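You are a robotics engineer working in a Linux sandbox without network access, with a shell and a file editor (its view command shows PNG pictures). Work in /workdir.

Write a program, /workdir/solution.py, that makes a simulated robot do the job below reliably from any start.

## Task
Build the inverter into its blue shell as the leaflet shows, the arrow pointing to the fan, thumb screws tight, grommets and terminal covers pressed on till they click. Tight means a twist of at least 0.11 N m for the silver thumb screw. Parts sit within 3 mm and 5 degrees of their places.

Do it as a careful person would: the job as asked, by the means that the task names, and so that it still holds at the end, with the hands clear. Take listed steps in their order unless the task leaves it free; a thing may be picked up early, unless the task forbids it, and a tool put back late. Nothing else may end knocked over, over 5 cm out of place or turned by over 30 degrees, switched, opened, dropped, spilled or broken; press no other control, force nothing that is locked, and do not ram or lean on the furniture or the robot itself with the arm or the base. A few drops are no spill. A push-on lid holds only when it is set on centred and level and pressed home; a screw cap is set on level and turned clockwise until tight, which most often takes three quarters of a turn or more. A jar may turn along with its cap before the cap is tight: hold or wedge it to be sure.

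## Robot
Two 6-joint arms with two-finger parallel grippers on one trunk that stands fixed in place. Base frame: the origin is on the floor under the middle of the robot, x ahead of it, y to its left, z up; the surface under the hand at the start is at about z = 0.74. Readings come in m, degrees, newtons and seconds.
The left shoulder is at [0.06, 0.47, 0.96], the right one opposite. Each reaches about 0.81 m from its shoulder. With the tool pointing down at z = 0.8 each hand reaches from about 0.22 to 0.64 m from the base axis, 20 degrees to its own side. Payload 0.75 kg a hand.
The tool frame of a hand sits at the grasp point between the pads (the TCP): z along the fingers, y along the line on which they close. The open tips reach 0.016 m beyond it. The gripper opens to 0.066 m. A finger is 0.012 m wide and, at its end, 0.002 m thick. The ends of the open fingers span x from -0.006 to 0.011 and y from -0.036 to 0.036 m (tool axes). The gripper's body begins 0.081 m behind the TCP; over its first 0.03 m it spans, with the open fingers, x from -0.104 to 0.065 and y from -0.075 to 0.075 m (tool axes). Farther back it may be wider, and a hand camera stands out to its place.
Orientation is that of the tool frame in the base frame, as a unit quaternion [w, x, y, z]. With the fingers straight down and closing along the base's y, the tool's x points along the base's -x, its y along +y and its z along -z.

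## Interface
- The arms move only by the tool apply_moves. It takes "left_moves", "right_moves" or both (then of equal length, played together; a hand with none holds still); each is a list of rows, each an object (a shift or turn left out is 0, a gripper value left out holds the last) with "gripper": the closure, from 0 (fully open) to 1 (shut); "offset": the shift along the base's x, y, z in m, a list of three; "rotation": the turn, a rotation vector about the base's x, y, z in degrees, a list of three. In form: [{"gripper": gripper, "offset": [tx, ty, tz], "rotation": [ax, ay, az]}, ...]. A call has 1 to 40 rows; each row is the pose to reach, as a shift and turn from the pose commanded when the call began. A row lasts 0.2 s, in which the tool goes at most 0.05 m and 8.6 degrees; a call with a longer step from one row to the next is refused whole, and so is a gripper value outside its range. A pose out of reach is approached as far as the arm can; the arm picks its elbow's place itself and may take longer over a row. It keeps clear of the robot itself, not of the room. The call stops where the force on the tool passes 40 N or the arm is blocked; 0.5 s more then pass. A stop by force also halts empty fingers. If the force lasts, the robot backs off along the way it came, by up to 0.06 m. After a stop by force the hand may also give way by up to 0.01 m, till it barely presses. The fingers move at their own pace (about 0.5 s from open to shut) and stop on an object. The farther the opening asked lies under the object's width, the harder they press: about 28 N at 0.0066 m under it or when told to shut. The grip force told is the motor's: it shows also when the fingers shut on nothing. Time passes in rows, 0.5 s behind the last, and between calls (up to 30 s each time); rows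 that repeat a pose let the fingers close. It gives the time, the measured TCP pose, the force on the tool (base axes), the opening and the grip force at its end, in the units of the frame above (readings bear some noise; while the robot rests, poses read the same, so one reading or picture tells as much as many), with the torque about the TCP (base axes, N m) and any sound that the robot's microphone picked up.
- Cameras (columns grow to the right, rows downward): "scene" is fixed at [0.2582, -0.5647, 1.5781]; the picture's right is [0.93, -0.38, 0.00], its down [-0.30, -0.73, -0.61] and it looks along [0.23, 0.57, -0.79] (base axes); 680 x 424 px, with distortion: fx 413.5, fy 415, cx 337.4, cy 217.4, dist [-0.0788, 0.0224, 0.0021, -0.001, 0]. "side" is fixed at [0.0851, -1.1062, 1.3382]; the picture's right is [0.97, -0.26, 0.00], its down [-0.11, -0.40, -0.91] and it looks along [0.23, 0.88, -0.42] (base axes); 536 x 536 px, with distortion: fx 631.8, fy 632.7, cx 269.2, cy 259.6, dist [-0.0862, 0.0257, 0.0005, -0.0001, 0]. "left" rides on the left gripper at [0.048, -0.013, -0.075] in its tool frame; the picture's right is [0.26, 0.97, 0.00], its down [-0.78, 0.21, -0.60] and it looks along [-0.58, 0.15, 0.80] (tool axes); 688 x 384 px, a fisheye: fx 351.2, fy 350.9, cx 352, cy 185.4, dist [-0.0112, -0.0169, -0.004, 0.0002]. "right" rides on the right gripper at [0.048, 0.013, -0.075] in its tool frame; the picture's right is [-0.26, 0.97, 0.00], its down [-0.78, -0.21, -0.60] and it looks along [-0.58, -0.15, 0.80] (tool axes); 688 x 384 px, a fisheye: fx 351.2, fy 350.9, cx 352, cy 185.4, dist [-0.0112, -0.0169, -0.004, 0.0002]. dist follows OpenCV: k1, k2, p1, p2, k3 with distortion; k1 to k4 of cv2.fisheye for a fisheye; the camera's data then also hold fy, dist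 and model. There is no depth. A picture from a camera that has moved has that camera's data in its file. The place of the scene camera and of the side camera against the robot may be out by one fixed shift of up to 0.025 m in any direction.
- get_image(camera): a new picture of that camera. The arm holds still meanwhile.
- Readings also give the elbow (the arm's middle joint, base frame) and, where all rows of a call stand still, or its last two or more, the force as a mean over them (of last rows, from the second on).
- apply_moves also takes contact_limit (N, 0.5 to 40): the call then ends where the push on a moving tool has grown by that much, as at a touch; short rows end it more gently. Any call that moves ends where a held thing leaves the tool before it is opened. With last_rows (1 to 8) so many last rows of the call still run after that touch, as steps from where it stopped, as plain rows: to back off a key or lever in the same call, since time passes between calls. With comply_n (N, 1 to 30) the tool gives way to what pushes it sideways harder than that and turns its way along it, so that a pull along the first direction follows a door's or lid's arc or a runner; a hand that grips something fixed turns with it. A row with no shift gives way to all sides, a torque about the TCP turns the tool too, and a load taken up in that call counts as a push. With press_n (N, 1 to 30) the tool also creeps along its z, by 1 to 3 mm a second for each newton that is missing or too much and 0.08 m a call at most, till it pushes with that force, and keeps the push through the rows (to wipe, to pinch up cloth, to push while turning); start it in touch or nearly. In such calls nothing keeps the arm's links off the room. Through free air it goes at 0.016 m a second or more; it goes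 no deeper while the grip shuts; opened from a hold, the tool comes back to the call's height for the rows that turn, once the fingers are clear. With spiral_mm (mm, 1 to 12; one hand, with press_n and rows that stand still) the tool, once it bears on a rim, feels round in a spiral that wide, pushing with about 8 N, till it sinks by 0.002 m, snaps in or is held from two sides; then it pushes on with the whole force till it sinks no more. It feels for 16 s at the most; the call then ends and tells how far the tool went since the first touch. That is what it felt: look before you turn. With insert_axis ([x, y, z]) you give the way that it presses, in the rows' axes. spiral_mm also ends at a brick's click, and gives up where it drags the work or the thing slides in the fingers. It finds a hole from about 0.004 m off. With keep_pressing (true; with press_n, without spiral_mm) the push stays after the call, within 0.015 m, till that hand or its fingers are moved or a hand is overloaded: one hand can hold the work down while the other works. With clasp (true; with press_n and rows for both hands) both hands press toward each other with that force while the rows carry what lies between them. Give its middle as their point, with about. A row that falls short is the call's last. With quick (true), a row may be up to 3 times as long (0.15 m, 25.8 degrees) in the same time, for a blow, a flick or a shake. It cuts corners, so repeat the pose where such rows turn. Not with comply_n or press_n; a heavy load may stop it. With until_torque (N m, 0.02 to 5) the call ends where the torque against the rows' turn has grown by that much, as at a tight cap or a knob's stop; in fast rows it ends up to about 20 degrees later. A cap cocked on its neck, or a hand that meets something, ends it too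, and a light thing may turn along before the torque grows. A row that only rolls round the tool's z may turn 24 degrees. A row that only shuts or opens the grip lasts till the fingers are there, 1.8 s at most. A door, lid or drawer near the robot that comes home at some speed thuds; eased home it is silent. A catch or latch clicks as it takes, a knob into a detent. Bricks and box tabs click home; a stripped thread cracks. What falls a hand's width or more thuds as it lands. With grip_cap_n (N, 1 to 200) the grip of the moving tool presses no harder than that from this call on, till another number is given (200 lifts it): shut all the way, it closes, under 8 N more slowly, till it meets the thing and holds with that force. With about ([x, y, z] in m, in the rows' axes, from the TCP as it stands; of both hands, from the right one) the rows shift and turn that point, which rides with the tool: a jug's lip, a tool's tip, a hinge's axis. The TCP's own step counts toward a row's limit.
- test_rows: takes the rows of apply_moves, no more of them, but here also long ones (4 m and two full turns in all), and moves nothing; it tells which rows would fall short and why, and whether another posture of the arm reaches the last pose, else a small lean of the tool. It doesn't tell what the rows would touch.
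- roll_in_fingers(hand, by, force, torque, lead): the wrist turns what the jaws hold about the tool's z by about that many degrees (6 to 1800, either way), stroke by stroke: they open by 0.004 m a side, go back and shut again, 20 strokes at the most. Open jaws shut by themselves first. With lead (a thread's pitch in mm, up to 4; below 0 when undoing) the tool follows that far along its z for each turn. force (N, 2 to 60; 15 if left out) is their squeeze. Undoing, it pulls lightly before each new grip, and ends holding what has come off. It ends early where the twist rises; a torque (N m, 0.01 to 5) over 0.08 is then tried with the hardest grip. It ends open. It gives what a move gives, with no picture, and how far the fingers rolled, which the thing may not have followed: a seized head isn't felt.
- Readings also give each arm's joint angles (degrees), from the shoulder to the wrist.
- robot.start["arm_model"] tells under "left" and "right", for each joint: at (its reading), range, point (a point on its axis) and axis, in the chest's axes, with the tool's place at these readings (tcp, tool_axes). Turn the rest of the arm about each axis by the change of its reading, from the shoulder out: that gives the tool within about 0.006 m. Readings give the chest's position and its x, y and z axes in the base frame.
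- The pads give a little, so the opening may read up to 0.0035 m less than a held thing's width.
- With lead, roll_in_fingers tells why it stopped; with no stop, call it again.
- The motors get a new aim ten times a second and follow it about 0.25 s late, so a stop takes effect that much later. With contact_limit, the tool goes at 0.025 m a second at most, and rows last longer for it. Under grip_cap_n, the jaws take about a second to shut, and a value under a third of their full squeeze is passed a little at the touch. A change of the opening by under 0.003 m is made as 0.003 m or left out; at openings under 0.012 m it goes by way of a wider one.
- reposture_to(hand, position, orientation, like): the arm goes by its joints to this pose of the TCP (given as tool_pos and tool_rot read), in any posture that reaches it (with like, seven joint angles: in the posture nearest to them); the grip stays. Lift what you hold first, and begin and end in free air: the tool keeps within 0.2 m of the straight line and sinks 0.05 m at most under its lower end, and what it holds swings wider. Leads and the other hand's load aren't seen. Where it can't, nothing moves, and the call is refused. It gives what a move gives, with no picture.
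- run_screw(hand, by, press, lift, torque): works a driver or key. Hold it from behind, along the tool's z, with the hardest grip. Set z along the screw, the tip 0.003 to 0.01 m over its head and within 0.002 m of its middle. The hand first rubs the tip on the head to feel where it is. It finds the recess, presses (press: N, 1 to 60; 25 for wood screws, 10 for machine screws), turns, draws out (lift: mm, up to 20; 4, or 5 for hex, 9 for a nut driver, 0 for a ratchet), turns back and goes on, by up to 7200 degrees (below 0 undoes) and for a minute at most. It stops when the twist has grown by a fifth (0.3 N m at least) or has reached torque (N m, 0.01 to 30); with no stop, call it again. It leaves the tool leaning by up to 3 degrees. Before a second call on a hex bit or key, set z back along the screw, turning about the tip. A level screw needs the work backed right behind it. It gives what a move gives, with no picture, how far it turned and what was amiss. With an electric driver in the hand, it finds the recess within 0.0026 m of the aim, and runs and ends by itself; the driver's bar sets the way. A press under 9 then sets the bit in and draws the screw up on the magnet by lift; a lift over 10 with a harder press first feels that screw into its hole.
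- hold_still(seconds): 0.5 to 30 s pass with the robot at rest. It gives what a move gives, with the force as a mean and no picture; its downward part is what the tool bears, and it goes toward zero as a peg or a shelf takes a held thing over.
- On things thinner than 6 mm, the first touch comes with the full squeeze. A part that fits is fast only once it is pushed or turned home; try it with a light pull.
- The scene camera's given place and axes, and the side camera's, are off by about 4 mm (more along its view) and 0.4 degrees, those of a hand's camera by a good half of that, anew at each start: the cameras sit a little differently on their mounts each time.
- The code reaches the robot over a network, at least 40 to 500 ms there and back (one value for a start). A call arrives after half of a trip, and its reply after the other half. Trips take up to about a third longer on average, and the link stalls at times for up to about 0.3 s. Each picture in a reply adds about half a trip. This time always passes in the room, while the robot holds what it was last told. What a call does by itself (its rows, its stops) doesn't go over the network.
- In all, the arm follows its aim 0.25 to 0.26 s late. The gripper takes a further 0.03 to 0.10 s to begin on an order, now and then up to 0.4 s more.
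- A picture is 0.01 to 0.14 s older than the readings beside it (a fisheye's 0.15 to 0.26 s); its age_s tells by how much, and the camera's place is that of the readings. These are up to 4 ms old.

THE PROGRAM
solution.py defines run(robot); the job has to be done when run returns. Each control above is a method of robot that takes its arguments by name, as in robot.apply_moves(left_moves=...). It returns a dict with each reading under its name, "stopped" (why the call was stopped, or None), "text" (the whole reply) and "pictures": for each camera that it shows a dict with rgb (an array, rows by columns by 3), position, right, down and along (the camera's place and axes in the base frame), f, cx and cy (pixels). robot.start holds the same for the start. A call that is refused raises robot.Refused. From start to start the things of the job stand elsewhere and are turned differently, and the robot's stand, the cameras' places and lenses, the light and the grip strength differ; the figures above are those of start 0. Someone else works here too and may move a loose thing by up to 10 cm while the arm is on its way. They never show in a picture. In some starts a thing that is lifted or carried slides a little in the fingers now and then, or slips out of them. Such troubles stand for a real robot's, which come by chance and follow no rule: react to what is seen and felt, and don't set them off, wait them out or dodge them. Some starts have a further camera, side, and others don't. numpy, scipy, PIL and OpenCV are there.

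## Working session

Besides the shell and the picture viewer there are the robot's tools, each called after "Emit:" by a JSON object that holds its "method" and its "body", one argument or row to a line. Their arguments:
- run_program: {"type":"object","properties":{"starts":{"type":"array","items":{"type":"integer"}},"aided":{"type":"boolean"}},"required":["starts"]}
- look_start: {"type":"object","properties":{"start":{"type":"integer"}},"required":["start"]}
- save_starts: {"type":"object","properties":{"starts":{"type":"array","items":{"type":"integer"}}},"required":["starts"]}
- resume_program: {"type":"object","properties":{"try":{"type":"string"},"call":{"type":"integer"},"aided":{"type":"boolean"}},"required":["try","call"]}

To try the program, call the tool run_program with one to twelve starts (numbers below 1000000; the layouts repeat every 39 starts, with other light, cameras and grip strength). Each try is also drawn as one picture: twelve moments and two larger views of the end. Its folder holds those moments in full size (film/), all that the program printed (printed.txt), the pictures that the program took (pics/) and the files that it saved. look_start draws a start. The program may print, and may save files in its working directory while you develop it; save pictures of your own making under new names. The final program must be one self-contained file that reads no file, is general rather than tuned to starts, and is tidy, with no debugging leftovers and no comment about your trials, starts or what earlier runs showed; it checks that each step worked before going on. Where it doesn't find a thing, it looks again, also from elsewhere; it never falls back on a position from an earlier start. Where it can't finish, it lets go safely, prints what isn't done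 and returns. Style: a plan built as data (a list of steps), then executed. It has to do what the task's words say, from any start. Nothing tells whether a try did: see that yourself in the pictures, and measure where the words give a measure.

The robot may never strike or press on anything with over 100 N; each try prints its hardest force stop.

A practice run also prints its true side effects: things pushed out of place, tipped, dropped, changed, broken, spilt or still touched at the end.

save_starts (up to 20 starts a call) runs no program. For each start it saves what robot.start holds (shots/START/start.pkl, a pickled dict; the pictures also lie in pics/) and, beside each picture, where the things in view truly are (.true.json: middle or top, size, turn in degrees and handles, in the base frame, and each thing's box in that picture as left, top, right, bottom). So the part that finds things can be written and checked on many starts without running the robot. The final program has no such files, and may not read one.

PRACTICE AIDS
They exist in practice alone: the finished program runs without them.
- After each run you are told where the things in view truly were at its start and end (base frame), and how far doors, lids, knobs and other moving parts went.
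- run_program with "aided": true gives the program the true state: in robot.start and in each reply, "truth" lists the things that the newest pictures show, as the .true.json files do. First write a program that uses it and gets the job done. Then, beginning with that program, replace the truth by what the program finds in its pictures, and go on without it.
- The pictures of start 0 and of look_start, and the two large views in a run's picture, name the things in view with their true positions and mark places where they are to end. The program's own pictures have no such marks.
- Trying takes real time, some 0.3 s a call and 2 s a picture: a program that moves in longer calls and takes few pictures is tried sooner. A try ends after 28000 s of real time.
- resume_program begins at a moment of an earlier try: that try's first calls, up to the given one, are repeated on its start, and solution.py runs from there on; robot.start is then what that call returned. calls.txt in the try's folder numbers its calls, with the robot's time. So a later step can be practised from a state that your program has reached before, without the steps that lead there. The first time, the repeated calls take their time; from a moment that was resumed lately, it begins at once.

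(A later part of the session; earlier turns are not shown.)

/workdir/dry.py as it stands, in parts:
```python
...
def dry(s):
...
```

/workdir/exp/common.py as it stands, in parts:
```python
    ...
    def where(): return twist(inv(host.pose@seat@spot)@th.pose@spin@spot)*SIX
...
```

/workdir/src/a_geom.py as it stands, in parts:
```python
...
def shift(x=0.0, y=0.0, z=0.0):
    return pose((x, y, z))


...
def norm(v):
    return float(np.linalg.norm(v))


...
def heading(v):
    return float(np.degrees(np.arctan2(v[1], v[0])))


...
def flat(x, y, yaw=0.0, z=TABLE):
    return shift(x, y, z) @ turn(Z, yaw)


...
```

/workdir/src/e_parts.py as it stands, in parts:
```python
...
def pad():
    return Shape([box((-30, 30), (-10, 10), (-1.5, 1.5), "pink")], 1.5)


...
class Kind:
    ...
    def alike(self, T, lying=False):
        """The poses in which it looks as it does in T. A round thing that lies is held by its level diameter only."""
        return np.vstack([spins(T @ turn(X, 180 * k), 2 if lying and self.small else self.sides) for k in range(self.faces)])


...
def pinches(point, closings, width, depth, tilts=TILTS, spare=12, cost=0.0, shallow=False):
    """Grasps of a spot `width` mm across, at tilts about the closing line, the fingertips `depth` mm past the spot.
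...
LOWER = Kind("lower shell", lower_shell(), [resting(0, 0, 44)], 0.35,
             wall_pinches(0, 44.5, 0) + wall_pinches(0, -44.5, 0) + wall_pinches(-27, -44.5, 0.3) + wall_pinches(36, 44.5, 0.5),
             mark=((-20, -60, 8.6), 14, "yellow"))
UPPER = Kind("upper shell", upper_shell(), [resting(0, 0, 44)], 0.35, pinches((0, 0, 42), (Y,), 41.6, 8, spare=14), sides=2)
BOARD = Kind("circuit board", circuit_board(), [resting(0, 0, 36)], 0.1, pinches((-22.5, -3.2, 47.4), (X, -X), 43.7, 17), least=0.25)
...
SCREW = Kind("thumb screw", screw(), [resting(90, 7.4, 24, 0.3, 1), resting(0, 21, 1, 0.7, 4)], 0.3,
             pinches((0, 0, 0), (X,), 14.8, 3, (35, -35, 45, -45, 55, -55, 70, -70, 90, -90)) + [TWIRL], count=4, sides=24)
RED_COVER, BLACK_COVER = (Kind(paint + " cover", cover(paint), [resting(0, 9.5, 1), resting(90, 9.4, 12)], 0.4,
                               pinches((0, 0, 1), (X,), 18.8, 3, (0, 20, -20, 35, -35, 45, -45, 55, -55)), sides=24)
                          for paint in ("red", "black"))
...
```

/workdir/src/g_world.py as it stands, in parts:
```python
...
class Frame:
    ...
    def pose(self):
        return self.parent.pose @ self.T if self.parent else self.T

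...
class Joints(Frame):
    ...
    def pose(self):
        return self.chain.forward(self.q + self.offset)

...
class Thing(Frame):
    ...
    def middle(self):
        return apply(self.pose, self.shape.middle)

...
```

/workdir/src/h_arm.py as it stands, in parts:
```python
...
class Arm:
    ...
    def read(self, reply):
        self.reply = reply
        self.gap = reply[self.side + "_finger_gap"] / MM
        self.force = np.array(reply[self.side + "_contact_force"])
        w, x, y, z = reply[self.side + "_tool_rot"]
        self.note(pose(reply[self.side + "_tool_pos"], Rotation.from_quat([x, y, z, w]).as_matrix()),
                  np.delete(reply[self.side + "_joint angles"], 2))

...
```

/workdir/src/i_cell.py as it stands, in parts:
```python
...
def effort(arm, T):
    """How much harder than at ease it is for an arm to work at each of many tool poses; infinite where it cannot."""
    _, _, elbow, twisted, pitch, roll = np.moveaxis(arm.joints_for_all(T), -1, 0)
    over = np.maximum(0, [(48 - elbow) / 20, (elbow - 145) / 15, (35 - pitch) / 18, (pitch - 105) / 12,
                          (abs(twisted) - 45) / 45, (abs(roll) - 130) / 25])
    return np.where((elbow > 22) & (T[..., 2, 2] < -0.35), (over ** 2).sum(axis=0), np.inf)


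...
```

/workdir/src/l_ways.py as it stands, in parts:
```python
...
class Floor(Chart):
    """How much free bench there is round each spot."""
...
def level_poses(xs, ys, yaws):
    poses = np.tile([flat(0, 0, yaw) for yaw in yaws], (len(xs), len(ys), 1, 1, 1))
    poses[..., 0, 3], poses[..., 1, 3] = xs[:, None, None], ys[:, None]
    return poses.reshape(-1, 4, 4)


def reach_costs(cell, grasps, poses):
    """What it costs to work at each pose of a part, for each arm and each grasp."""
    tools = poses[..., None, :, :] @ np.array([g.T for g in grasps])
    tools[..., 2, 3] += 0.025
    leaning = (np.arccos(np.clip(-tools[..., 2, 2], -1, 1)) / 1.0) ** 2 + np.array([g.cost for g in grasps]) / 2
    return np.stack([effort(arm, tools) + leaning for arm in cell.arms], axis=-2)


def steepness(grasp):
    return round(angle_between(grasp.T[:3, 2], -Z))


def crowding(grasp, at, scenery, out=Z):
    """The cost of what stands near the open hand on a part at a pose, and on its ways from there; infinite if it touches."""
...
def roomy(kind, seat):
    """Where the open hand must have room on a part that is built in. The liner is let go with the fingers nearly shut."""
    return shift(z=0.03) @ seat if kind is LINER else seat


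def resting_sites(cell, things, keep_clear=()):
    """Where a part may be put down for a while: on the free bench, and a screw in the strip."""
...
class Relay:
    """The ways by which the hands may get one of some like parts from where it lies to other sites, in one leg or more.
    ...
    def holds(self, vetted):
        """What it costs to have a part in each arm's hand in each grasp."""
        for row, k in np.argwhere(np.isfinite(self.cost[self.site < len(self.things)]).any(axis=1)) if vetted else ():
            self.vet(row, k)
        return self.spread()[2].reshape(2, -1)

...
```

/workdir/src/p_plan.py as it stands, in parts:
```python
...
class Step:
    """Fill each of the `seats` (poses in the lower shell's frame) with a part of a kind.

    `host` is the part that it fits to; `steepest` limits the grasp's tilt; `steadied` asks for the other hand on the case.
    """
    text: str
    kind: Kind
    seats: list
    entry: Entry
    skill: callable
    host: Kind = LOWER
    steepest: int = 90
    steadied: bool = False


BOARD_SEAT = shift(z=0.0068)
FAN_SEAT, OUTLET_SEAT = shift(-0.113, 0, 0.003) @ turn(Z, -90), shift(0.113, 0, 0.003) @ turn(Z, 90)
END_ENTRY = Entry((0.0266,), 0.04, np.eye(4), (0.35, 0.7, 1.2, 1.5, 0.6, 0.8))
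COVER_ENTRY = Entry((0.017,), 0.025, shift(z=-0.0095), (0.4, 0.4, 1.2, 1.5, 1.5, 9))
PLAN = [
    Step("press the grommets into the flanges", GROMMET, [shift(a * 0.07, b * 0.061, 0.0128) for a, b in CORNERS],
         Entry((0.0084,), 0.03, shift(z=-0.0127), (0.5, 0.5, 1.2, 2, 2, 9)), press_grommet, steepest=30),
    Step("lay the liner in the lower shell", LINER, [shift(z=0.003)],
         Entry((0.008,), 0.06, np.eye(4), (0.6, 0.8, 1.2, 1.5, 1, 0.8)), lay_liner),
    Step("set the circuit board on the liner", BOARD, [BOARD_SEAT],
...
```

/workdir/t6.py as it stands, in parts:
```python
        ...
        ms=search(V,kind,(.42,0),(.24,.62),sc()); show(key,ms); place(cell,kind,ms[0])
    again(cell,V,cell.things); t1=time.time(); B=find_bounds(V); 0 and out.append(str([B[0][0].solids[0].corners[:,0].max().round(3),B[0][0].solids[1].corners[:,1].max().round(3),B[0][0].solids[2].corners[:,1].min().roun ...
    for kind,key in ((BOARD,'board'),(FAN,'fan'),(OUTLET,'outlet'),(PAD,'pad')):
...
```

```bash
cd /workdir && cat > src/m_stance.py <<'E'


# ---------------------------------------------------------------- choosing where the case stands

Move = namedtuple("Move", "cost sweep leg")  # sweep: the poses that the case passes through on this leg
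UPPER_SEAT = shift(z=0.03)
FIN_GRASPS = [g._replace(T=UPPER_SEAT @ g.T) for x in (0, -45, 45)
              for g in pinches((x, 0, 42), (Y, -Y), 41.6, 8, (0, 22, -22, 42, -42), 14, abs(x) / 150)]
WALL_GRASPS = [g for x, y in ((-27, -44.5), (-50, -44.5), (36, 44.5), (55, 44.5))
               for g in pinches((x, y, 29.6), (Y, -Y), 3, 15, (0, 22, -22, 42, -42), cost=abs(x) / 150)]
NEVER = 50.0  # the cost of what cannot be done


def levelled(T):
    return flat(T[0, 3], T[1, 3], heading(T[:3, 0]))


def free_seats(cell, step):
    return [seat for seat in step.seats if not any(t.seat is seat for t in cell.things)]


def loose(cell, kind):
    return [t for t in cell.all(kind) if t.seat is None]


def built_before(kind):
    """The shapes and poses that make up the case when the turn of a kind of part comes."""
    steps = itertools.takewhile(lambda step: step.kind is not kind, PLAN)
    return [(LOWER.shape, np.eye(4))] + [(step.kind.shape, seat) for step in steps for seat in step.seats]


def tightness(clearance):
    return np.where(clearance < 0.008, np.inf, np.maximum(0, 1 - clearance / 0.025))


def in_the_way(thing, poses):
    """Whether a small part lies too near the case in each of many poses."""
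    x, y = np.abs(np.einsum("nij,ni->jn", poses[:, :2, :2], thing.middle[:2] - poses[:, :2, 3]))
    return (thing.parent is None) & ((x < 0.143) & (y < 0.07) | (x < 0.118) & (y < 0.095))


def strides(A, B):
    """How much of a move it is from each of many poses on the bench to another."""
    turned = np.arccos(np.clip((A[..., :2, 0] * B[..., :2, 0]).sum(axis=-1), -1, 1))
    return np.hypot(np.linalg.norm((A - B)[..., :2, 3], axis=-1) / 0.2, turned)


class Slides:
    """The ways of dragging the case, as a graph with a node for each stance and for each grasp that is within reach there."""

    def __init__(self, poses, neighbours, cost, hindrance):
        self.count = count = len(poses)
        usable = (cost < 3.5) & np.isfinite(hindrance)[:, None]
        stance, column = np.nonzero(usable)
        self.stance, self.column = np.r_[np.arange(count), stance], np.r_[np.full(count, -1), column]
        node = count - 1 + np.cumsum(usable).reshape(usable.shape)
        (a, b), source = neighbours, len(self.stance)
        pair, k = np.nonzero(usable[a] & usable[b])
        toll = strides(poses[a], poses[b])[pair] * (1 + 0.6 * cost[a[pair], k] + 0.3 * hindrance[a[pair]])
        edges = [(node[a[pair], k], node[b[pair], k], toll), (stance, node[usable], cost[usable] / 2),
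                 (node[usable], stance, 2 + cost[usable] / 2), (np.full(count, source), np.arange(count), np.ones(count))]
        start, end, weight = map(np.concatenate, zip(*edges))
        self.graph = coo_matrix((weight + 1e-6, (start, end)), (source + 1,) * 2).tocsr()

    def costs(self, prices):
        """The least cost from each stance, given a price for ending at each."""
        self.graph.data[-self.count:] = prices + 1e-6
        far, self.next = dijkstra(self.graph, indices=len(self.stance), return_predecessors=True, limit=prices.min() + 30)
        return far[:self.count]

    def first_leg(self):
        """The arm and grasp, and the stances, of the first leg from the last stance under the latest prices."""
        nodes = [self.next[self.count - 1]]
        while nodes[-1] >= self.count:
            nodes.append(self.next[nodes[-1]])
        return self.column[nodes[0]], self.stance[nodes[:-1]]


class Stances:
    """The poses in which the case has room on the bench, and what the steps of the job cost in each."""

    def __init__(self, cell):
        self.cell, self.tables = cell, {}
        grid = np.arange(0.3, 0.66, 0.01), np.arange(-0.36, 0.37, 0.02), np.arange(0, 360, 15)
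        poses = level_poses(*grid)
        clearance = Floor([(t.shape, t.pose) for t in cell.things if not t.kind.grasps] + cell.bounds).clearance(LOWER.shape, poses)
        free = np.isfinite(tightness(clearance))
        self.grid, self.tight = poses[free], tightness(clearance[free])
        index = np.where(free, np.cumsum(free) - 1, -1).reshape([len(g) for g in grid])
        index = np.pad(index, ((1, 1), (1, 1), (0, 0)), constant_values=-1)
        ways = [way for way in itertools.product((-1, 0, 1), repeat=3) if 0 < np.abs(way).sum() < 3]
        pairs = np.hstack([(index.ravel(), np.roll(index, way, (0, 1, 2)).ravel()) for way in ways])
        self.neighbours = pairs[:, (pairs >= 0).all(axis=0)]
        self.handles = {closed: [g._replace(cost=g.cost + c) for g in grasps
                                 if (c := crowding(g, np.eye(4), built_before(RED_COVER if closed else UPPER))) < 2]
                        for closed, grasps in ((False, WALL_GRASPS), (True, FIN_GRASPS))}

    def table(self, key, costs):
        """Costs at all stances and, in a last row, where the case stands now."""
        if key not in self.tables:
            self.tables[key] = costs(self.grid)
        return np.vstack([self.tables[key], costs(self.poses[-1:])])

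    def grasping(self, grasps):
        return self.table(id(grasps), lambda poses: reach_costs(self.cell, grasps, poses).reshape(len(poses), -1))

    def filling(self, step, seat):
        """What filling a seat costs at each stance, for each arm and grasp."""
        def costs(poses):
            cost = np.full((len(poses), 2, len(step.kind.grasps)), np.inf)
            for at, k, snug in step.fitting[id(seat)]:
                cost[..., k] = np.minimum(cost[..., k], snug + reach_costs(self.cell, [step.kind.grasps[k]], poses @ at)[..., 0])
            return cost

        steadying = self.grasping(FIN_GRASPS).reshape(len(self.poses), 2, -1).min(axis=2)[:, ::-1, None] / 2 if step.steadied else 0
        return self.table(id(seat), costs) + steadying

    def move(self, steps, stuck):
        """The move of the case that best serves the steps to come, or None if it had better stay.

        The steps are gone through backwards, to find what the rest of the job costs from each stance, later moves included.
        """
        cell, case, here = self.cell, self.cell.one(LOWER), len(self.grid)
        self.poses = np.vstack([self.grid, levelled(case.pose)[None]])
        near = np.flatnonzero(strides(self.grid, self.poses[here]) < 0.25)
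        neighbours = np.hstack([self.neighbours, (near, np.full(len(near), here))])
        later, hindrance, handles = 0, np.r_[self.tight, 0], self.handles[True]
        for step in steps[::-1]:
            parts, seats = loose(cell, step.kind), free_seats(cell, step)
            for part in parts:
                if part.kind.small:
                    hindrance[:-1] += np.where(in_the_way(part, self.grid), np.inf if part in stuck else 1.5, 0)
                elif part.parent is None:
                    hindrance[:-1] += tightness(Floor([(part.shape, part.pose)]).clearance(LOWER.shape, self.grid))
            handles = {UPPER: self.handles[False], BOARD: LOWER.grasps}.get(step.kind, handles)
            grip = self.grasping(handles)
            slides = None if handles is LOWER.grasps else Slides(self.poses, neighbours, grip, hindrance)
            held = Relay(cell, parts, resting_sites(cell, parts)).holds(vetted=step is steps[0])
            costs = [np.minimum((self.filling(step, seat) + held).min(axis=(1, 2)), NEVER) for seat in seats]
            onward = {(): later}
            for left in (c for n in range(len(seats)) for c in itertools.combinations(range(len(seats)), n + 1)):
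                value = np.min([costs[k] + onward[tuple(j for j in left if j != k)] for k in left], axis=0)
                prices = value + hindrance
                moving = slides.costs(prices) if slides else 2 + grip.min(axis=1) + (prices + grip.min(axis=1)).min()
                if step.kind is SCREW and len(left) == len(step.seats):
                    moving = moving + 15  # the upper shell is not fast yet
                later = onward[left] = np.minimum(value, moving)
        if moving[here] > value[here] - 0.3:
            return None
        if slides is None:
            move = self.lift(prices[:-1])
            return move if move and move.cost < value[here] else None
        column, path = slides.first_leg()
        arm, k = divmod(column, len(handles))
        site = Site(self.poses[path[-1]], 0, cell.bench, None, LOWER.rests[0])
        return Move(moving[here], self.poses[path], Leg(case, cell.arms[arm], handles[k], self.poses[here], site, site.T))

    def lift(self, prices):
        """The best way to carry the case to a stance."""
        cell, case = self.cell, self.cell.one(LOWER)
        best = np.argsort(prices + self.grasping(LOWER.grasps)[:-1].min(axis=1))[:400]
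        sites = resting_sites(cell, [case])
        goals = [Site(T, np.inf, cell.bench, FLAT_ENTRY, LOWER.rests[0]) for T in self.grid[best]]
        cost, legs = Relay(cell, [case], sites + goals).way(np.r_[np.full(len(sites), np.inf), prices[best] + 1.2])
        return Move(cost, np.array([leg.place for leg in legs]), legs[0]) if legs else None
E
python - <<'E'
s=open('/workdir/src/p_plan.py').read()
s=s.replace('''    steadied: bool = False
''','''    steadied: bool = False

    @cached_property
    def fitting(self):
        """For each seat: the part's poses in it and the grasps that have room there, with the cost of their crowding."""
        ways = {id(seat): [(at, k, crowding(grasp, roomy(self.kind, at), built_before(self.kind), at[:3, 2]))
                           for at in self.kind.alike(seat)[:self.kind.sides:1 + self.kind.small] for k, grasp in enumerate(self.kind.grasps)
                           if steepness(grasp) <= self.steepest and (at @ grasp.T)[2, 2] < -0.35] for seat in self.seats}
        return {key: [way for way in found if np.isfinite(way[2])] for key, found in ways.items()}
''')
open('/workdir/src/p_plan.py','w').write(s)
E
cat > dbg.py <<'E'
from dry import *
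import dry as D, dev
_m=Stances.move
def move(self,steps,stuck):
    t=time.time(); m=_m(self,steps,stuck)
    print(steps[0].kind.name,f'{time.time()-t:.1f}s', m and f'{m.cost:.1f} end {m.sweep[-1][:2,3]} {heading(m.sweep[-1][:3,0]):.0f} {len(m.sweep)}'); return m
Stances.move=move
dry(int(sys.argv[1]))
cell=D.CELL; case=cell.one(LOWER)
st=[s for s in PLAN if free_seats(cell,s)]
if st:
  step=st[0]; parts=loose(cell,step.kind); r=Relay(cell,parts,[Site(case.pose@s,np.inf,case,step.entry,None) for s in free_seats(cell,step)],step.steepest)
  print(r.cost[:,1].round(1)); [r.vet(a,b) for a in range(len(r.cost)) for b in range(r.cost.shape[2])]; print(r.cost[:,1].round(1))
E
(python dbg.py 10 > v/a.txt 2>&1 &  python dbg.py 9 > v/b.txt 2>&1; wait); cut -c1-900 v/a.txt | uniq | sed 's/np.float64//g'| head -60; cut -c1-400 v/b.txt | head -32
```

```text
grommet 3.0s None
grommet 1.4s 48.4 end [0.56 0.  ] 180 1
grommet 1.5s 44.9 end [0.56 0.  ] 180 1
grommet 1.6s None
grommet 1.4s 43.7 end [0.52 0.02] 90 2
grommet 1.2s 40.6 end [0.52 0.02] 90 1
grommet 1.2s None
grommet 0.9s 40.5 end [ 0.56 -0.02] 30 1
grommet 0.9s 30.7 end [ 0.56 -0.02] 30 1
grommet 0.8s None
liner 0.7s 28.3 end [0.52 0.02] 90 1
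liner 0.6s None
circuit board 0.6s 28.0 end [0.55 0.08] 0 2
circuit board 0.6s 25.2 end [0.55 0.08] 0 1
circuit board 0.5s None
thermal pad 0.5s None
fan end 0.4s None
outlet end 0.4s 19.1 end [ 0.51 -0.04] -90 11
outlet end 0.4s None
upper shell 0.3s None
thumb screw 0.7s None
thumb screw 0.3s None
thumb screw 0.2s 14.2 end [0.57 0.04] 0 8
thumb screw 0.2s None
red cover 0.4s None
black cover 0.1s None
10 N=2797 26s worst=0.7 groL [groR>0.38,-0.17 0.1,0.1] [sheL>0.56,0.00/180 0.3,0.3] groR [sheL>0.55,0.08/120 0.3,0.4] [sheL>0.52,0.02/90 0.1,0.1] groR [scrR>strip 0.4,0.9] [sheR>0.56,-0.02/30 0.3,0.6] groR [sheR>0.52,0.02/90 0.6,0.3] linL15 [sheL>0.55,0.10/60 0.1,0.1] [sheL>0.55,0.08/0 0.1,0.1] cirL15 [padL>0.50,0.40 0.6,0.6] theL15 fanR30 <dragL 0.51,-0.04/-90 0.5,0.4> outR10 uppR15 scrR [scrR>strip 2.5,1.0] scrR [scrR>0.47,-0.22 0.0,0.0] [scrR>strip 0.6,0.6] scrL <dragL 0.57,0.04/0 1.7,0.8> [scrL>0.45,0.23 0.0,0.0] [scrL>strip 0.6,0.6] scrL redR45 blaR45
grommet 3.8s None
grommet 1.9s None
grommet 1.4s None
grommet 1.3s 18.7 end [0.39 0.  ] 105 1
grommet 1.3s None
liner 1.2s None
circuit board 1.1s None
thermal pad 1.1s None
fan end 1.0s None
outlet end 0.9s None
9 N=3182 20s worst=0.1 groR groL [groR>0.57,-0.40 0.1,0.1] groR [sheR>0.39,0.00/105 0.1,0.1] [groR>0.50,-0.15 0.3,0.3] groR linL cirL15 theL15 fanR20 TROUBLE there is no way to bring the outlet end
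[[0.  0.  0.  0.1 0.3 0.3 1.3 0.6 3.  1.4 0.9 1.8 0.5 inf 1.4 inf 3.2 inf]
 [inf inf inf inf inf 0.3 inf 0.5 inf inf inf inf inf inf inf 0.3 inf 0.5]]
[[0.  0.  0.  0.1 0.3 0.3 1.3 0.6 3.  1.4 0.9 1.8 0.5 inf 1.4 inf inf inf]
 [inf inf inf inf inf inf inf inf inf inf inf inf inf inf inf 0.5 inf 0.7]]
```

```bash
cd /workdir && python - <<'E'
s=open('/workdir/src/i_cell.py').read()
s=s.replace('''    return np.where((elbow > 22) & (T[..., 2, 2] < -0.35), (over ** 2).sum(axis=0), np.inf)''','''    motor = T[..., :3, :] @ (-0.11, 0, -0.116, 1)
    on_deck = (motor[..., 0] < 0.235) & (motor[..., 2] < 0.9)
    return np.where((elbow > 22) & (T[..., 2, 2] < -0.35) & ~on_deck, (over ** 2).sum(axis=0), np.inf)''')
open('/workdir/src/i_cell.py','w').write(s)
E
(python dry.py $(seq 0 2 38) > v/a.txt 2>&1 &  python dry.py $(seq 1 2 37) > v/b.txt 2>&1; wait); cat v/a.txt v/b.txt | sort -n | sed -E 's/ [0-9]\.[0-9],[0-9]\.[0-9]([]>])/\1/g; s/\[scr.>strip\] scr/S/g; s/>0\.[0-9]+,-?0\.[0-9]+//g; s/N=[0-9]+ //' | cut -c1-420
```

```text
Still running in the background as job /tmp/bash_jobs.1000/f11e92c47ff4 (pid 7225).
```

```bash
cd /workdir && wc -l exp/e*.py && cat exp/e7.py exp/e8.py | cut -c1-260
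```

```text
   28 exp/e1.py
   40 exp/e2.py
   12 exp/e3.py
   26 exp/e4.py
   31 exp/e5.py
   51 exp/e6.py
   21 exp/e7.py
   33 exp/e8.py
  242 total
def run(robot):
    watch(robot); robot.apply_moves(left_moves=[{'offset':[0,0,.015*k]} for k in range(1,7)])
    cell,P=setup(robot); shell=P['lower'][0]; up=P['upper'][0]; L,R=cell.arms; up.attach(shell)
    th=max(P['screw'],key=lambda t:t.pose[0,3]); tr=lambda: true_near('screw',th.pose[:3,3])
    seat=min([shift(a*.101,b*.0375,.031+.0075) for a,b in CORNERS],key=lambda h:norm(((up.pose@h)-th.pose)[:2,3]))
    th.put(up,seat@shift(z=.0005),doubt([.5,.5,.7],[.5,.5,.1]))
    for dx,roll in ((0,-60),(3,0),(0,60)):
        top=[Grasp(turn(X,180)@shift(-dx*MM,0,.0055-.016),14.8,28,0)]
        w=best_way(cell,th,top,spins(up.pose@seat@shift(z=.002),12),spins(up.pose@seat@shift(z=.002),12),scenery=[(up.shape,up.pose)])
        a=w.arm; e6=np.eye(6)[5]*a.chain.sense
        q=w.pick.q.copy(); d=a.chain.sense*(roll*a.chain.sense-q[5]); q[5]=roll*a.chain.sense
        rel0=inv(up.pose)@w.pick.pose@turn(Z,-d)@shift(z=-.002); g=lambda d: up.pose@rel0@top[0].T@shift(z=-d)
        note('turn',a.side,q.round()); cell.travel(a,a.joints_for(g(.03),q),28); cell.observe(a); a.glide(g(.015)); cell.observe(a); a.glide(g(0),pace=.005); tips=shift(z=.01)@turn(X,180)
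        a.settle(g(0)@tips,tips,(.5,.5,.5,1,1,5)); cell.observe(a); say('   ',tr())
        a.grip(0); say(a.gap,a.reply['left_grasp_force'])
        for j in range(14):
            a.play([a.aim+e6*2]*2); r=a.reply; cell.observe(a)
            say(j,'%.1f %.2f/%.2f'%(a.q[5],(a.aim-a.q)[5]*a.chain.sense,r[a.side+'_moment'][2]),a.force,a.gap,apply(inv(up.pose@seat)@a.tool.pose,[0,0,.016])*1e3,tr(),true_near('lower',up.pose[:3,3]))
            if r['stopped']: break
        a.grip(28); cell.observe(a); say('released',tr())
        a.glide(shift(z=.04)@a.tool.pose,free=False); cell.observe(a)
def run(robot):
    watch(robot)
    cell,P=setup(robot); shell=P['lower'][0]; up=P['upper'][0]; fan=P['fan'][0]; L,R=cell.arms
    for t in (up,fan,P['outlet'][0]): t.attach(shell)
    black=P['cover'][0]
    c=black.pose[:3,3]; cell.travel(R,R.joints_for(pointing(R,c+[-.06,0,.09],25,0),EASY)); v=cell.observe(R)
    n,lab,st,cen=cv2.connectedComponentsWithStats(v.mask('red')); pts=[v.on_level(cen[k],.75)[0] for k in range(1,n) if st[k,4]>60]
    p=min(pts,key=lambda p:norm(p-c)); say('red',pts); red=cell.add('red',cover('red')); red.rest_at(flat(p[0],p[1],0,.7495),4,.1); cell.observe(R)
    G=pinches((0,0,1),Y,18.8,3,(45,-45,55,-55,35,-35),spare=12)[:6]
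    H=[g for x in (-45,45,0) for g in pinches((x,0,42),Y,41.6,8,(0,15,-15,30,-30),spare=14,cost=abs(x+45)/60)]
    for th,x in ((black,-.0271),(red,.0271)):
        seats=spins(shift(x,-.0165,.042)@turn(X,90),24); back=(fan.pose@seats[0])[:3,2]
        tr=lambda: (true_near('cover',th.pose[:3,3]),true_near('fan',th.pose[:3,3]))
        way=best_way(cell,th,G,spins(th.pose,24),[fan.pose@s@shift(z=.005) for s in seats],back=back)
        if not way: say('NO WAY'); continue
        a=way.arm; b=L if a is R else R; seat=inv(fan.pose)@way.place.pose@shift(z=-.005)
        note(th.name,a.side,round(way.cost,2),way.pick.q.round(),way.place.q.round(),way.grasp.T[:3,2])
        spin=pick(cell,th,way); state(a,'picked'); say('  inhand',twist(way.grasp.T@th.T@spin)*SIX,tr())
        goal,where,S=bring(cell,th,way,spin,seat,fan,shift(z=-.0095),.025,.017,(.4,.4,1.2,1.5,1.5,5)); say(tr())
        a.advance(S(),.0025+.003); state(a,f'advanced {where()}'); cell.observe(a); say('  seen',where(),tr())
        for h in (.009,.004,0):
            a.glide(goal(h),pace=.002,free=False); state(a,f'h={h} {where()}'); cell.observe(a); say('  seen',where(),tr())
        hw=best_way(cell,up,H,[up.pose],[up.pose],arms=[b],scenery=[(DECK,np.eye(4))]); note('hold',hw.pick.q.round(),hw.grasp.T[:3,3])
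        cell.travel(b,b.joints_for(up.pose@hw.grasp.T@shift(z=-.03),hw.pick.q),hw.grasp.opening); cell.observe(b); b.glide(up.pose@hw.grasp.T,pace=.005); b.grip(0); state(b,'holding')
        base,hb=a.lead(a.q,0),b.aim; tip=S()[:3,3]; into=-back
        for F in (5,10,15,20,25,30,35):
            b.play([hb+b.yielding(-F*into*.8-10*Z,PINCH)]*2)
            a.play([base+a.yielding(F*into,tip)]*3); state(a,f'F={F} {where()}'); state(b,'   b'); cell.observe(a); say('  seen',where(),tr())
            if 'heard' in a.reply['text']: break
        for k in (.5,0):
            a.play([a.lead(a.q,0)+a.yielding(k*F*into,tip)]*2); b.play([b.lead(b.q,0)+b.yielding(-k*F*into*.8,PINCH)]*2)
        b.grip(hw.grasp.opening); b.glide(shift(z=.04)@b.tool.pose,free=False)
        let_go(cell,a,way.grasp.opening,-.04*a.tool.pose[:3,2],fan,doubt(1,2)); cell.observe(a); say('  result',twist(inv(seat)@th.T@spin)*SIX,tr())
```

```bash
cd /workdir && cat exp/e1.py exp/e2.py | cut -c1-240; grep -n "def calibrate" -A14 old/src_ctx5/*.py | cut -c1-220
```

```text
def run(robot):
    cell,P=setup(robot); shell=P['lower'][0]; L,R=cell.arms
    holes=[shift(a*.07,b*.061,.0085+.0043) for a,b in CORNERS]
    G=pinches((0,0,0),Y,15,3,(0,15,-15,30,-30),spare=10)[:5]
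    for n in range(4):
        ways=[(best_way(cell,g,G,spins(g.pose,18),[T for h in holes for T in spins(shell.pose@h,12)]),g) for g in P['grommet']]
        ways=[w for w in ways if w[0]]
        if not ways: break
        way,g=min(ways,key=lambda w:w[0].cost); a=way.arm; P['grommet'].remove(g)
        seat=inv(shell.pose)@way.place.pose; holes=[h for h in holes if norm((h-seat)[:3,3])>.01]
        note('grommet',n,a.side,round(way.cost,2),way.pick.q.round(),way.place.q.round())
        spin=pick(cell,g,way); state(a,'picked'); say('  inhand',twist(way.grasp.T@g.T@spin)*SIX)
        off=[(0,0),(0,0),(1.5,0),(0,-2)][n]
        def goal(h): return shell.pose@shift(off[0]*MM,off[1]*MM,h)@seat@inv(g.T@spin)
        tip=apply(g.T,(0,0,-.0127))
        def where(): return (apply(inv(shell.pose)@a.tool.pose,tip)-seat[:3,3])*1e3+[0,0,12.7]
        cell.travel(a,a.joints_for(goal(.035),way.place.q)); cell.observe(a); say('  at',where())
        a.glide(goal(.011)); say('  at',where()); cell.observe(a); say('  at',where()); say('  settled',settle(a,goal(.0105),tip,.5),where()); cell.observe(a); say('  at',where())
        if n==0:
            for h in (.008,.006,.004,.002,0):
                a.glide(goal(h),pace=.001,free=False); state(a,f'h={h} {where()}')
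            cell.observe(a); base=a.aim
            for F in (5,10,15,20,25,30):
                a.play([base+a.yielding(-F*Z,tip)]*2); state(a,f'F={F} {where()}')
            cell.observe(a); a.play([base]*2)
        else:
            a.read(robot.apply_moves(**{a.side+'_moves':[{}]*3},press_n=20,spiral_mm=3,insert_axis=[0,0,-1])); a.lose_aim(); state(a,f'spiral {where()}'); cell.observe(a); say('  at',where())
        let_go(cell,a,way.grasp.opening,.04*Z,shell); cell.observe(a); say('  result',twist(inv(seat)@g.T@spin)*SIX)
def run(robot):
    cell,P=setup(robot); shell=P['lower'][0]; L,R=cell.arms
    # liner
    th=P['liner'][0]
    G=[g for x in (0,-30,30) for g in pinches((x,33.6,4),Y,0.8,2.3,(0,15,-15,30,-30),spare=11,cost=abs(x)/60)]
    seats=spins(shift(z=.002),2)
    way,spin,seat=take_for(cell,th,G,spins(th.pose,2),[shift(z=.03)@s for s in seats],shell); a=way.arm; seat=shift(z=-.03)@seat
    lean=shift(y=-.034)@turn(X,6)@shift(y=.034)
    goal,where,tip=bring(cell,th,way,spin,seat,shell,np.zeros(3),.07,.012,lean=lean)
    a.glide(goal(.002),pace=.002,free=False); state(a,f'{where()}'); cell.observe(a)
    a.grip(5); cell.observe(a); let_go(cell,a,5,.06*Z,shell,doubt(2,2)); th.put(shell,seat@inv(spin),doubt([1.5,2,1],[2,1,1.5])); cell.observe(a); say('  result',twist(inv(seat)@th.T@spin)*SIX)
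    # board
    th=P['board'][0]
    G=pinches((-22.5,-3.2,47.4),X,43.7,17,(0,15,-15,30,-30),spare=12)
    way,spin,seat=take_for(cell,th,G,[th.pose],[shift(z=.0034)],shell); a=way.arm
    goal,where,tip=bring(cell,th,way,spin,seat,shell,np.zeros(3),.07,.03)
    for h in (.009,.004,.001,-.002):
        a.glide(goal(h),pace=.003,free=False); state(a,f'h={h} {where()}'); cell.observe(a)
    let_go(cell,a,way.grasp.opening,.05*Z,shell,doubt(.7,.5)); cell.observe(a); say('  result',twist(inv(seat)@th.T@spin)*SIX)
    # pad
    th=P['pad'][0]; cell.travel(L,L.joints_for(pointing(L,th.pose[:3,3]+[-.02,0,.06],10,0),EASY)); cell.observe(L)
    say('pad',th.pose[:3,2])
    if th.pose[2,2]>.97: G=pinches((0,0,1.5),Y,20,2.5,(0,15,-15,30,-30),spare=12)
    else: G=[g for x in (0,) for g in pinches((0,0,0),X,60,2.5,(0,15,-15,30,-30,45,-45),spare=12)]
    way,spin,seat=take_for(cell,th,G,[th.pose@r@s for r in (np.eye(4),turn(X,180)) for s in spins(np.eye(4),2)],[shift(z=.003)@s for s in spins(shift(-.022,.0298,.0524),2)],shell)
    if way:
        a=way.arm; seat=shift(z=-.003)@seat
        goal,where,tip=bring(cell,th,way,spin,seat,shell,np.zeros(3),.03,.005)
        a.glide(goal(0),pace=.002,free=False); state(a,f'{where()}'); cell.observe(a)
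        let_go(cell,a,way.grasp.opening,.04*Z,shell); cell.observe(a); say('  result',twist(inv(seat)@th.T@spin)*SIX)
    # shell
    G=pinches((-22,-44.5,29.6),Y,3,17,(0,15,-15,30,-30),spare=12)
    goalT=shift(.07,-.04)@shell.pose@turn(Z,35)
    sc=cell.scenery([shell]+[t for t in cell.things if t.parent is shell])
    way=best_way(cell,shell,G,[shell.pose],[goalT],scenery=sc); a=way.arm
    note('shell',a.side,round(way.cost,2),way.pick.q.round(),way.place.q.round())
    spin=pick(cell,shell,way,.035); state(a,'picked'); say('  inhand',twist(way.grasp.T@shell.T@spin)*SIX, 'level',rel(shell,flat(*shell.pose[:2,3],heading(shell.pose[:3,0]))))
    a.glide(shift(z=.035)@goalT@inv(shell.T),free=False); cell.observe(a); state(a,f'{rel(shell,goalT)}')
    a.glide(shift(z=-.002)@goalT@inv(shell.T),pace=.004,free=False); cell.observe(a); state(a,f'{rel(shell,goalT)}')
    let_go(cell,a,way.grasp.opening,.06*Z); cell.observe(a); say('  result',rel(shell,goalT))
old/src_ctx5/k_skill.py:5:def calibrate(cell):
old/src_ctx5/k_skill.py-6-    for arm in cell.arms:
old/src_ctx5/k_skill.py-7-        if not arm.sight_fingers(cell.robot.start["pictures"][arm.side])[1]:
old/src_ctx5/k_skill.py-8-            arm.sight_fingers(cell.robot.get_image(camera=arm.side)["pictures"][arm.side])
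old/src_ctx5/k_skill.py-9-
old/src_ctx5/k_skill.py-10-
old/src_ctx5/k_skill.py-11-def pick(cell, thing, way, lift=0.03, squeeze=0.0):
old/src_ctx5/k_skill.py-12-    """Take hold of a thing and lift it."""
old/src_ctx5/k_skill.py-13-    arm, grasp = way.arm, way.grasp
old/src_ctx5/k_skill.py-14-    spin = inv(thing.pose) @ way.pick.pose
old/src_ctx5/k_skill.py-15-
old/src_ctx5/k_skill.py-16-    def goal(short):
old/src_ctx5/k_skill.py-17-        return thing.pose @ spin @ grasp.T @ shift(z=-short)
old/src_ctx5/k_skill.py-18-
old/src_ctx5/k_skill.py-19-    cell.travel(arm, arm.joints_for(goal(0.04), way.pick.q), grasp.opening)
```

```bash
cd /workdir && cat exp/e6.py | cut -c1-230 | tail -32; for r in 021 022 023 024; do echo $r; ls runs/${r}_start27 | head -0; grep -c . runs/${r}_start27/log.txt; done; grep -v "^ o" runs/023_start27/log.txt | cut -c1-170 | head -50
```

```text
        a.advance(S(),.0025+.003); state(a,f'advanced {where()}'); cell.observe(a); say('  seen',where(),tr())
        a.glide(goal(.004),pace=.002,free=False); state(a,f'down {where()}'); cell.observe(a); say('  seen',where(),tr())
        a.grip(19); cell.observe(a)
        let_go(cell,a,way.grasp.opening,-.03*a.tool.pose[:3,2]+.01*Z,st,doubt(1,5)); th.put(st,seat,doubt([.7,.7,.3],[2,2,.1])); cell.observe(a); say('  result',twist(inv(seat)@th.T)*SIX,tr())
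        w=best_way(cell,th,top,spins(th.pose,24),[T for h in holes for T in spins(up.pose@shift(z=.008)@h,12)])
        if not w: say('no top grasp'); continue
        a=w.arm; seat=shift(z=-.008)@inv(up.pose)@w.place.pose; holes=[h for h in holes if norm((h-seat)[:3,3])>.01]
        note('top',a.side,w.pick.q.round(),w.place.q.round())
        spin=pick(cell,th,w); state(a,'picked'); say('  inhand',twist(w.grasp.T@th.T@spin)*SIX,tr())
        q=w.place.q.copy(); d=a.chain.sense*(-140*a.chain.sense-q[5]); 
        seat=seat@turn(Z,-d); q[5]=-140*a.chain.sense; w=w._replace(place=w.place._replace(q=q))
        goal,where,S=bring(cell,th,w,spin,seat,up,shift(z=-.0175),.03,.010,(.35,.35,1.2,1,1,9)); say(tr(),true_near('upper',up.pose[:3,3]),true_near('lower',up.pose[:3,3]),a.q)
        a.advance(S(),.0025+.002); state(a,f'advanced {where()}'); cell.observe(a); say('  seen',where(),tr())
        base=a.aim; tip=S()[:3,3]
        a.play([base+a.yielding(-5*Z,tip)]*3); state(a,f'pressed {where()}'); cell.observe(a); say('   ',tr())
        e6=np.eye(6)[5]*a.chain.sense
        def stroke(total,parts,look=False):
            for k in range(parts):
                a.play([a.aim+e6*total/parts]*2)
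                if look: cell.observe(a)
                say(f'   roll q={a.q[5]:.1f} lag={(a.aim-a.q)[5]*a.chain.sense:.2f} Mz={a.reply[a.side+"_moment"][2]} F={a.force} gap={a.gap:.1f} tip={apply(inv(up.pose@seat)@a.tool.pose,[0,0,.016])*1e3}',tr() if look else '')
                if abs((a.aim-a.q)[5])>1.9: return True
        stroke(280,7,n==0)
        a.play([a.lead(a.q,0)]*2); a.grip(24); th.attach(up); a.load=None; cell.observe(a); say('   released',tr())
        a.play([a.aim-e6*280]*2)
        T=a.tool.pose; a.glide(shift(z=(up.pose@seat)[2,3]-.003-apply(T,[0,0,.016])[2])@T,pace=.003,free=False)
        for k in range(11):
            a.grip(0); done=stroke(280,7)
            a.grip(24); cell.observe(a); say('   ',k,tr(),true_near('upper',up.pose[:3,3]))
            if done: break
            a.play([a.aim-e6*280]*2)
        a.glide(shift(z=.04)@a.tool.pose,free=False); cell.observe(a); say('  end',tr())
021
9
022
17
023
13
024
38
[0.4306, 0.0513, 0.8194]
0 -0.40/0.05 -0.10/0.07 0.10/0.03 0.30/0.05 0.40/0.04 0.70/0.05 0.10/0.00 [439.9  58.6 818.6] (0.0, 22.4) ([0.426, 0.032, 0.806], 60.0, 0) ([0.389, -0.069, 0.791], -90.0,
1 -0.30/0.04 -0.20/0.06 0.10/0.03 0.30/0.01 0.40/0.04 0.10/-0.01 0.40/0.00 [435.2  62.5 801.4] (0.0, 23.0) ([0.443, 0.022, 0.806], 54.0, 0) ([0.397, -0.076, 0.791], -94.0
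2 -0.10/0.06 -0.10/0.03 0.20/0.02 0.30/0.02 0.60/0.02 0.20/0.01 0.00/-0.03 [432.6  58.7 804.8] (0.0, 25.9) ([0.445, 0.02, 0.806], 53.0, 0) ([0.399, -0.079, 0.791], -95.0,
3 -0.40/-0.01 -0.20/0.05 -0.10/0.06 0.20/0.02 0.30/0.01 0.30/0.02 0.20/0.00 [432.7  59.1 804. ] (0.0, 25.3) ([0.445, 0.019, 0.806], 53.0, 0) ([0.399, -0.079, 0.791], -95.
4 -0.30/-0.02 -0.20/0.05 -0.10/0.05 0.10/0.02 0.20/0.03 0.50/0.01 0.20/-0.04 [433.5  58.3 804.2] (0.0, 25.6) ([0.446, 0.019, 0.806], 53.0, 0) ([0.4, -0.079, 0.791], -96.0
5 -0.50/0.01 -0.30/0.08 -0.00/0.02 0.20/0.01 0.30/0.05 0.40/0.01 0.50/-0.02 [432.3  59.1 802.6] (0.0, 25.9) ([0.446, 0.019, 0.806], 53.0, 0) ([0.4, -0.079, 0.791], -96.0,
6 -0.40/0.05 -0.30/0.00 -0.00/0.02 0.30/0.02 0.30/0.01 0.40/-0.03 0.00/0.00 [431.9  59.8 801. ] (0.0, 25.7) ([0.446, 0.018, 0.806], 53.0, 0) ([0.4, -0.08, 0.791], -96.0, 
7 -0.30/0.03 -0.10/0.03 0.20/0.00 0.50/0.03 0.30/0.02 0.40/0.00 0.50/0.00 [432.2  58.7 802.7] (0.0, 25.5) ([0.446, 0.018, 0.806], 53.0, 0) ([0.4, -0.08, 0.791], -96.0, 0)
8 -0.10/0.05 0.10/0.03 -0.10/0.01 0.30/0.06 0.30/0.00 0.60/0.02 0.50/-0.01 [432.4  58.2 804.1] (0.0, 25.3) ([0.446, 0.018, 0.806], 53.0, 0) ([0.4, -0.08, 0.791], -96.0, 0
9 -0.30/0.00 -0.10/0.02 -0.00/0.05 0.30/-0.01 0.20/0.02 0.30/0.01 0.10/-0.05 [431.8  60.1 800.9] (0.0, 26.0) ([0.446, 0.018, 0.806], 53.0, 0) ([0.4, -0.08, 0.791], -96.0,
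10 -0.00/0.01 -0.30/0.06 -0.20/-0.01 0.20/0.05 0.40/0.04 0.30/0.00 0.40/-0.02 [431.6  59.  801.3] (0.0, 26.0) ([0.446, 0.018, 0.806], 53.0, 0) ([0.4, -0.08, 0.791], -96.0
11 -0.30/0.02 -0.10/0.02 0.20/0.02 0.10/0.04 0.50/0.01 0.60/0.01 0.50/0.01 [432.6  58.4 804. ] (0.0, 25.3) ([0.446, 0.018, 0.806], 53.0, 0) ([0.4, -0.08, 0.791], -96.0, 0
```

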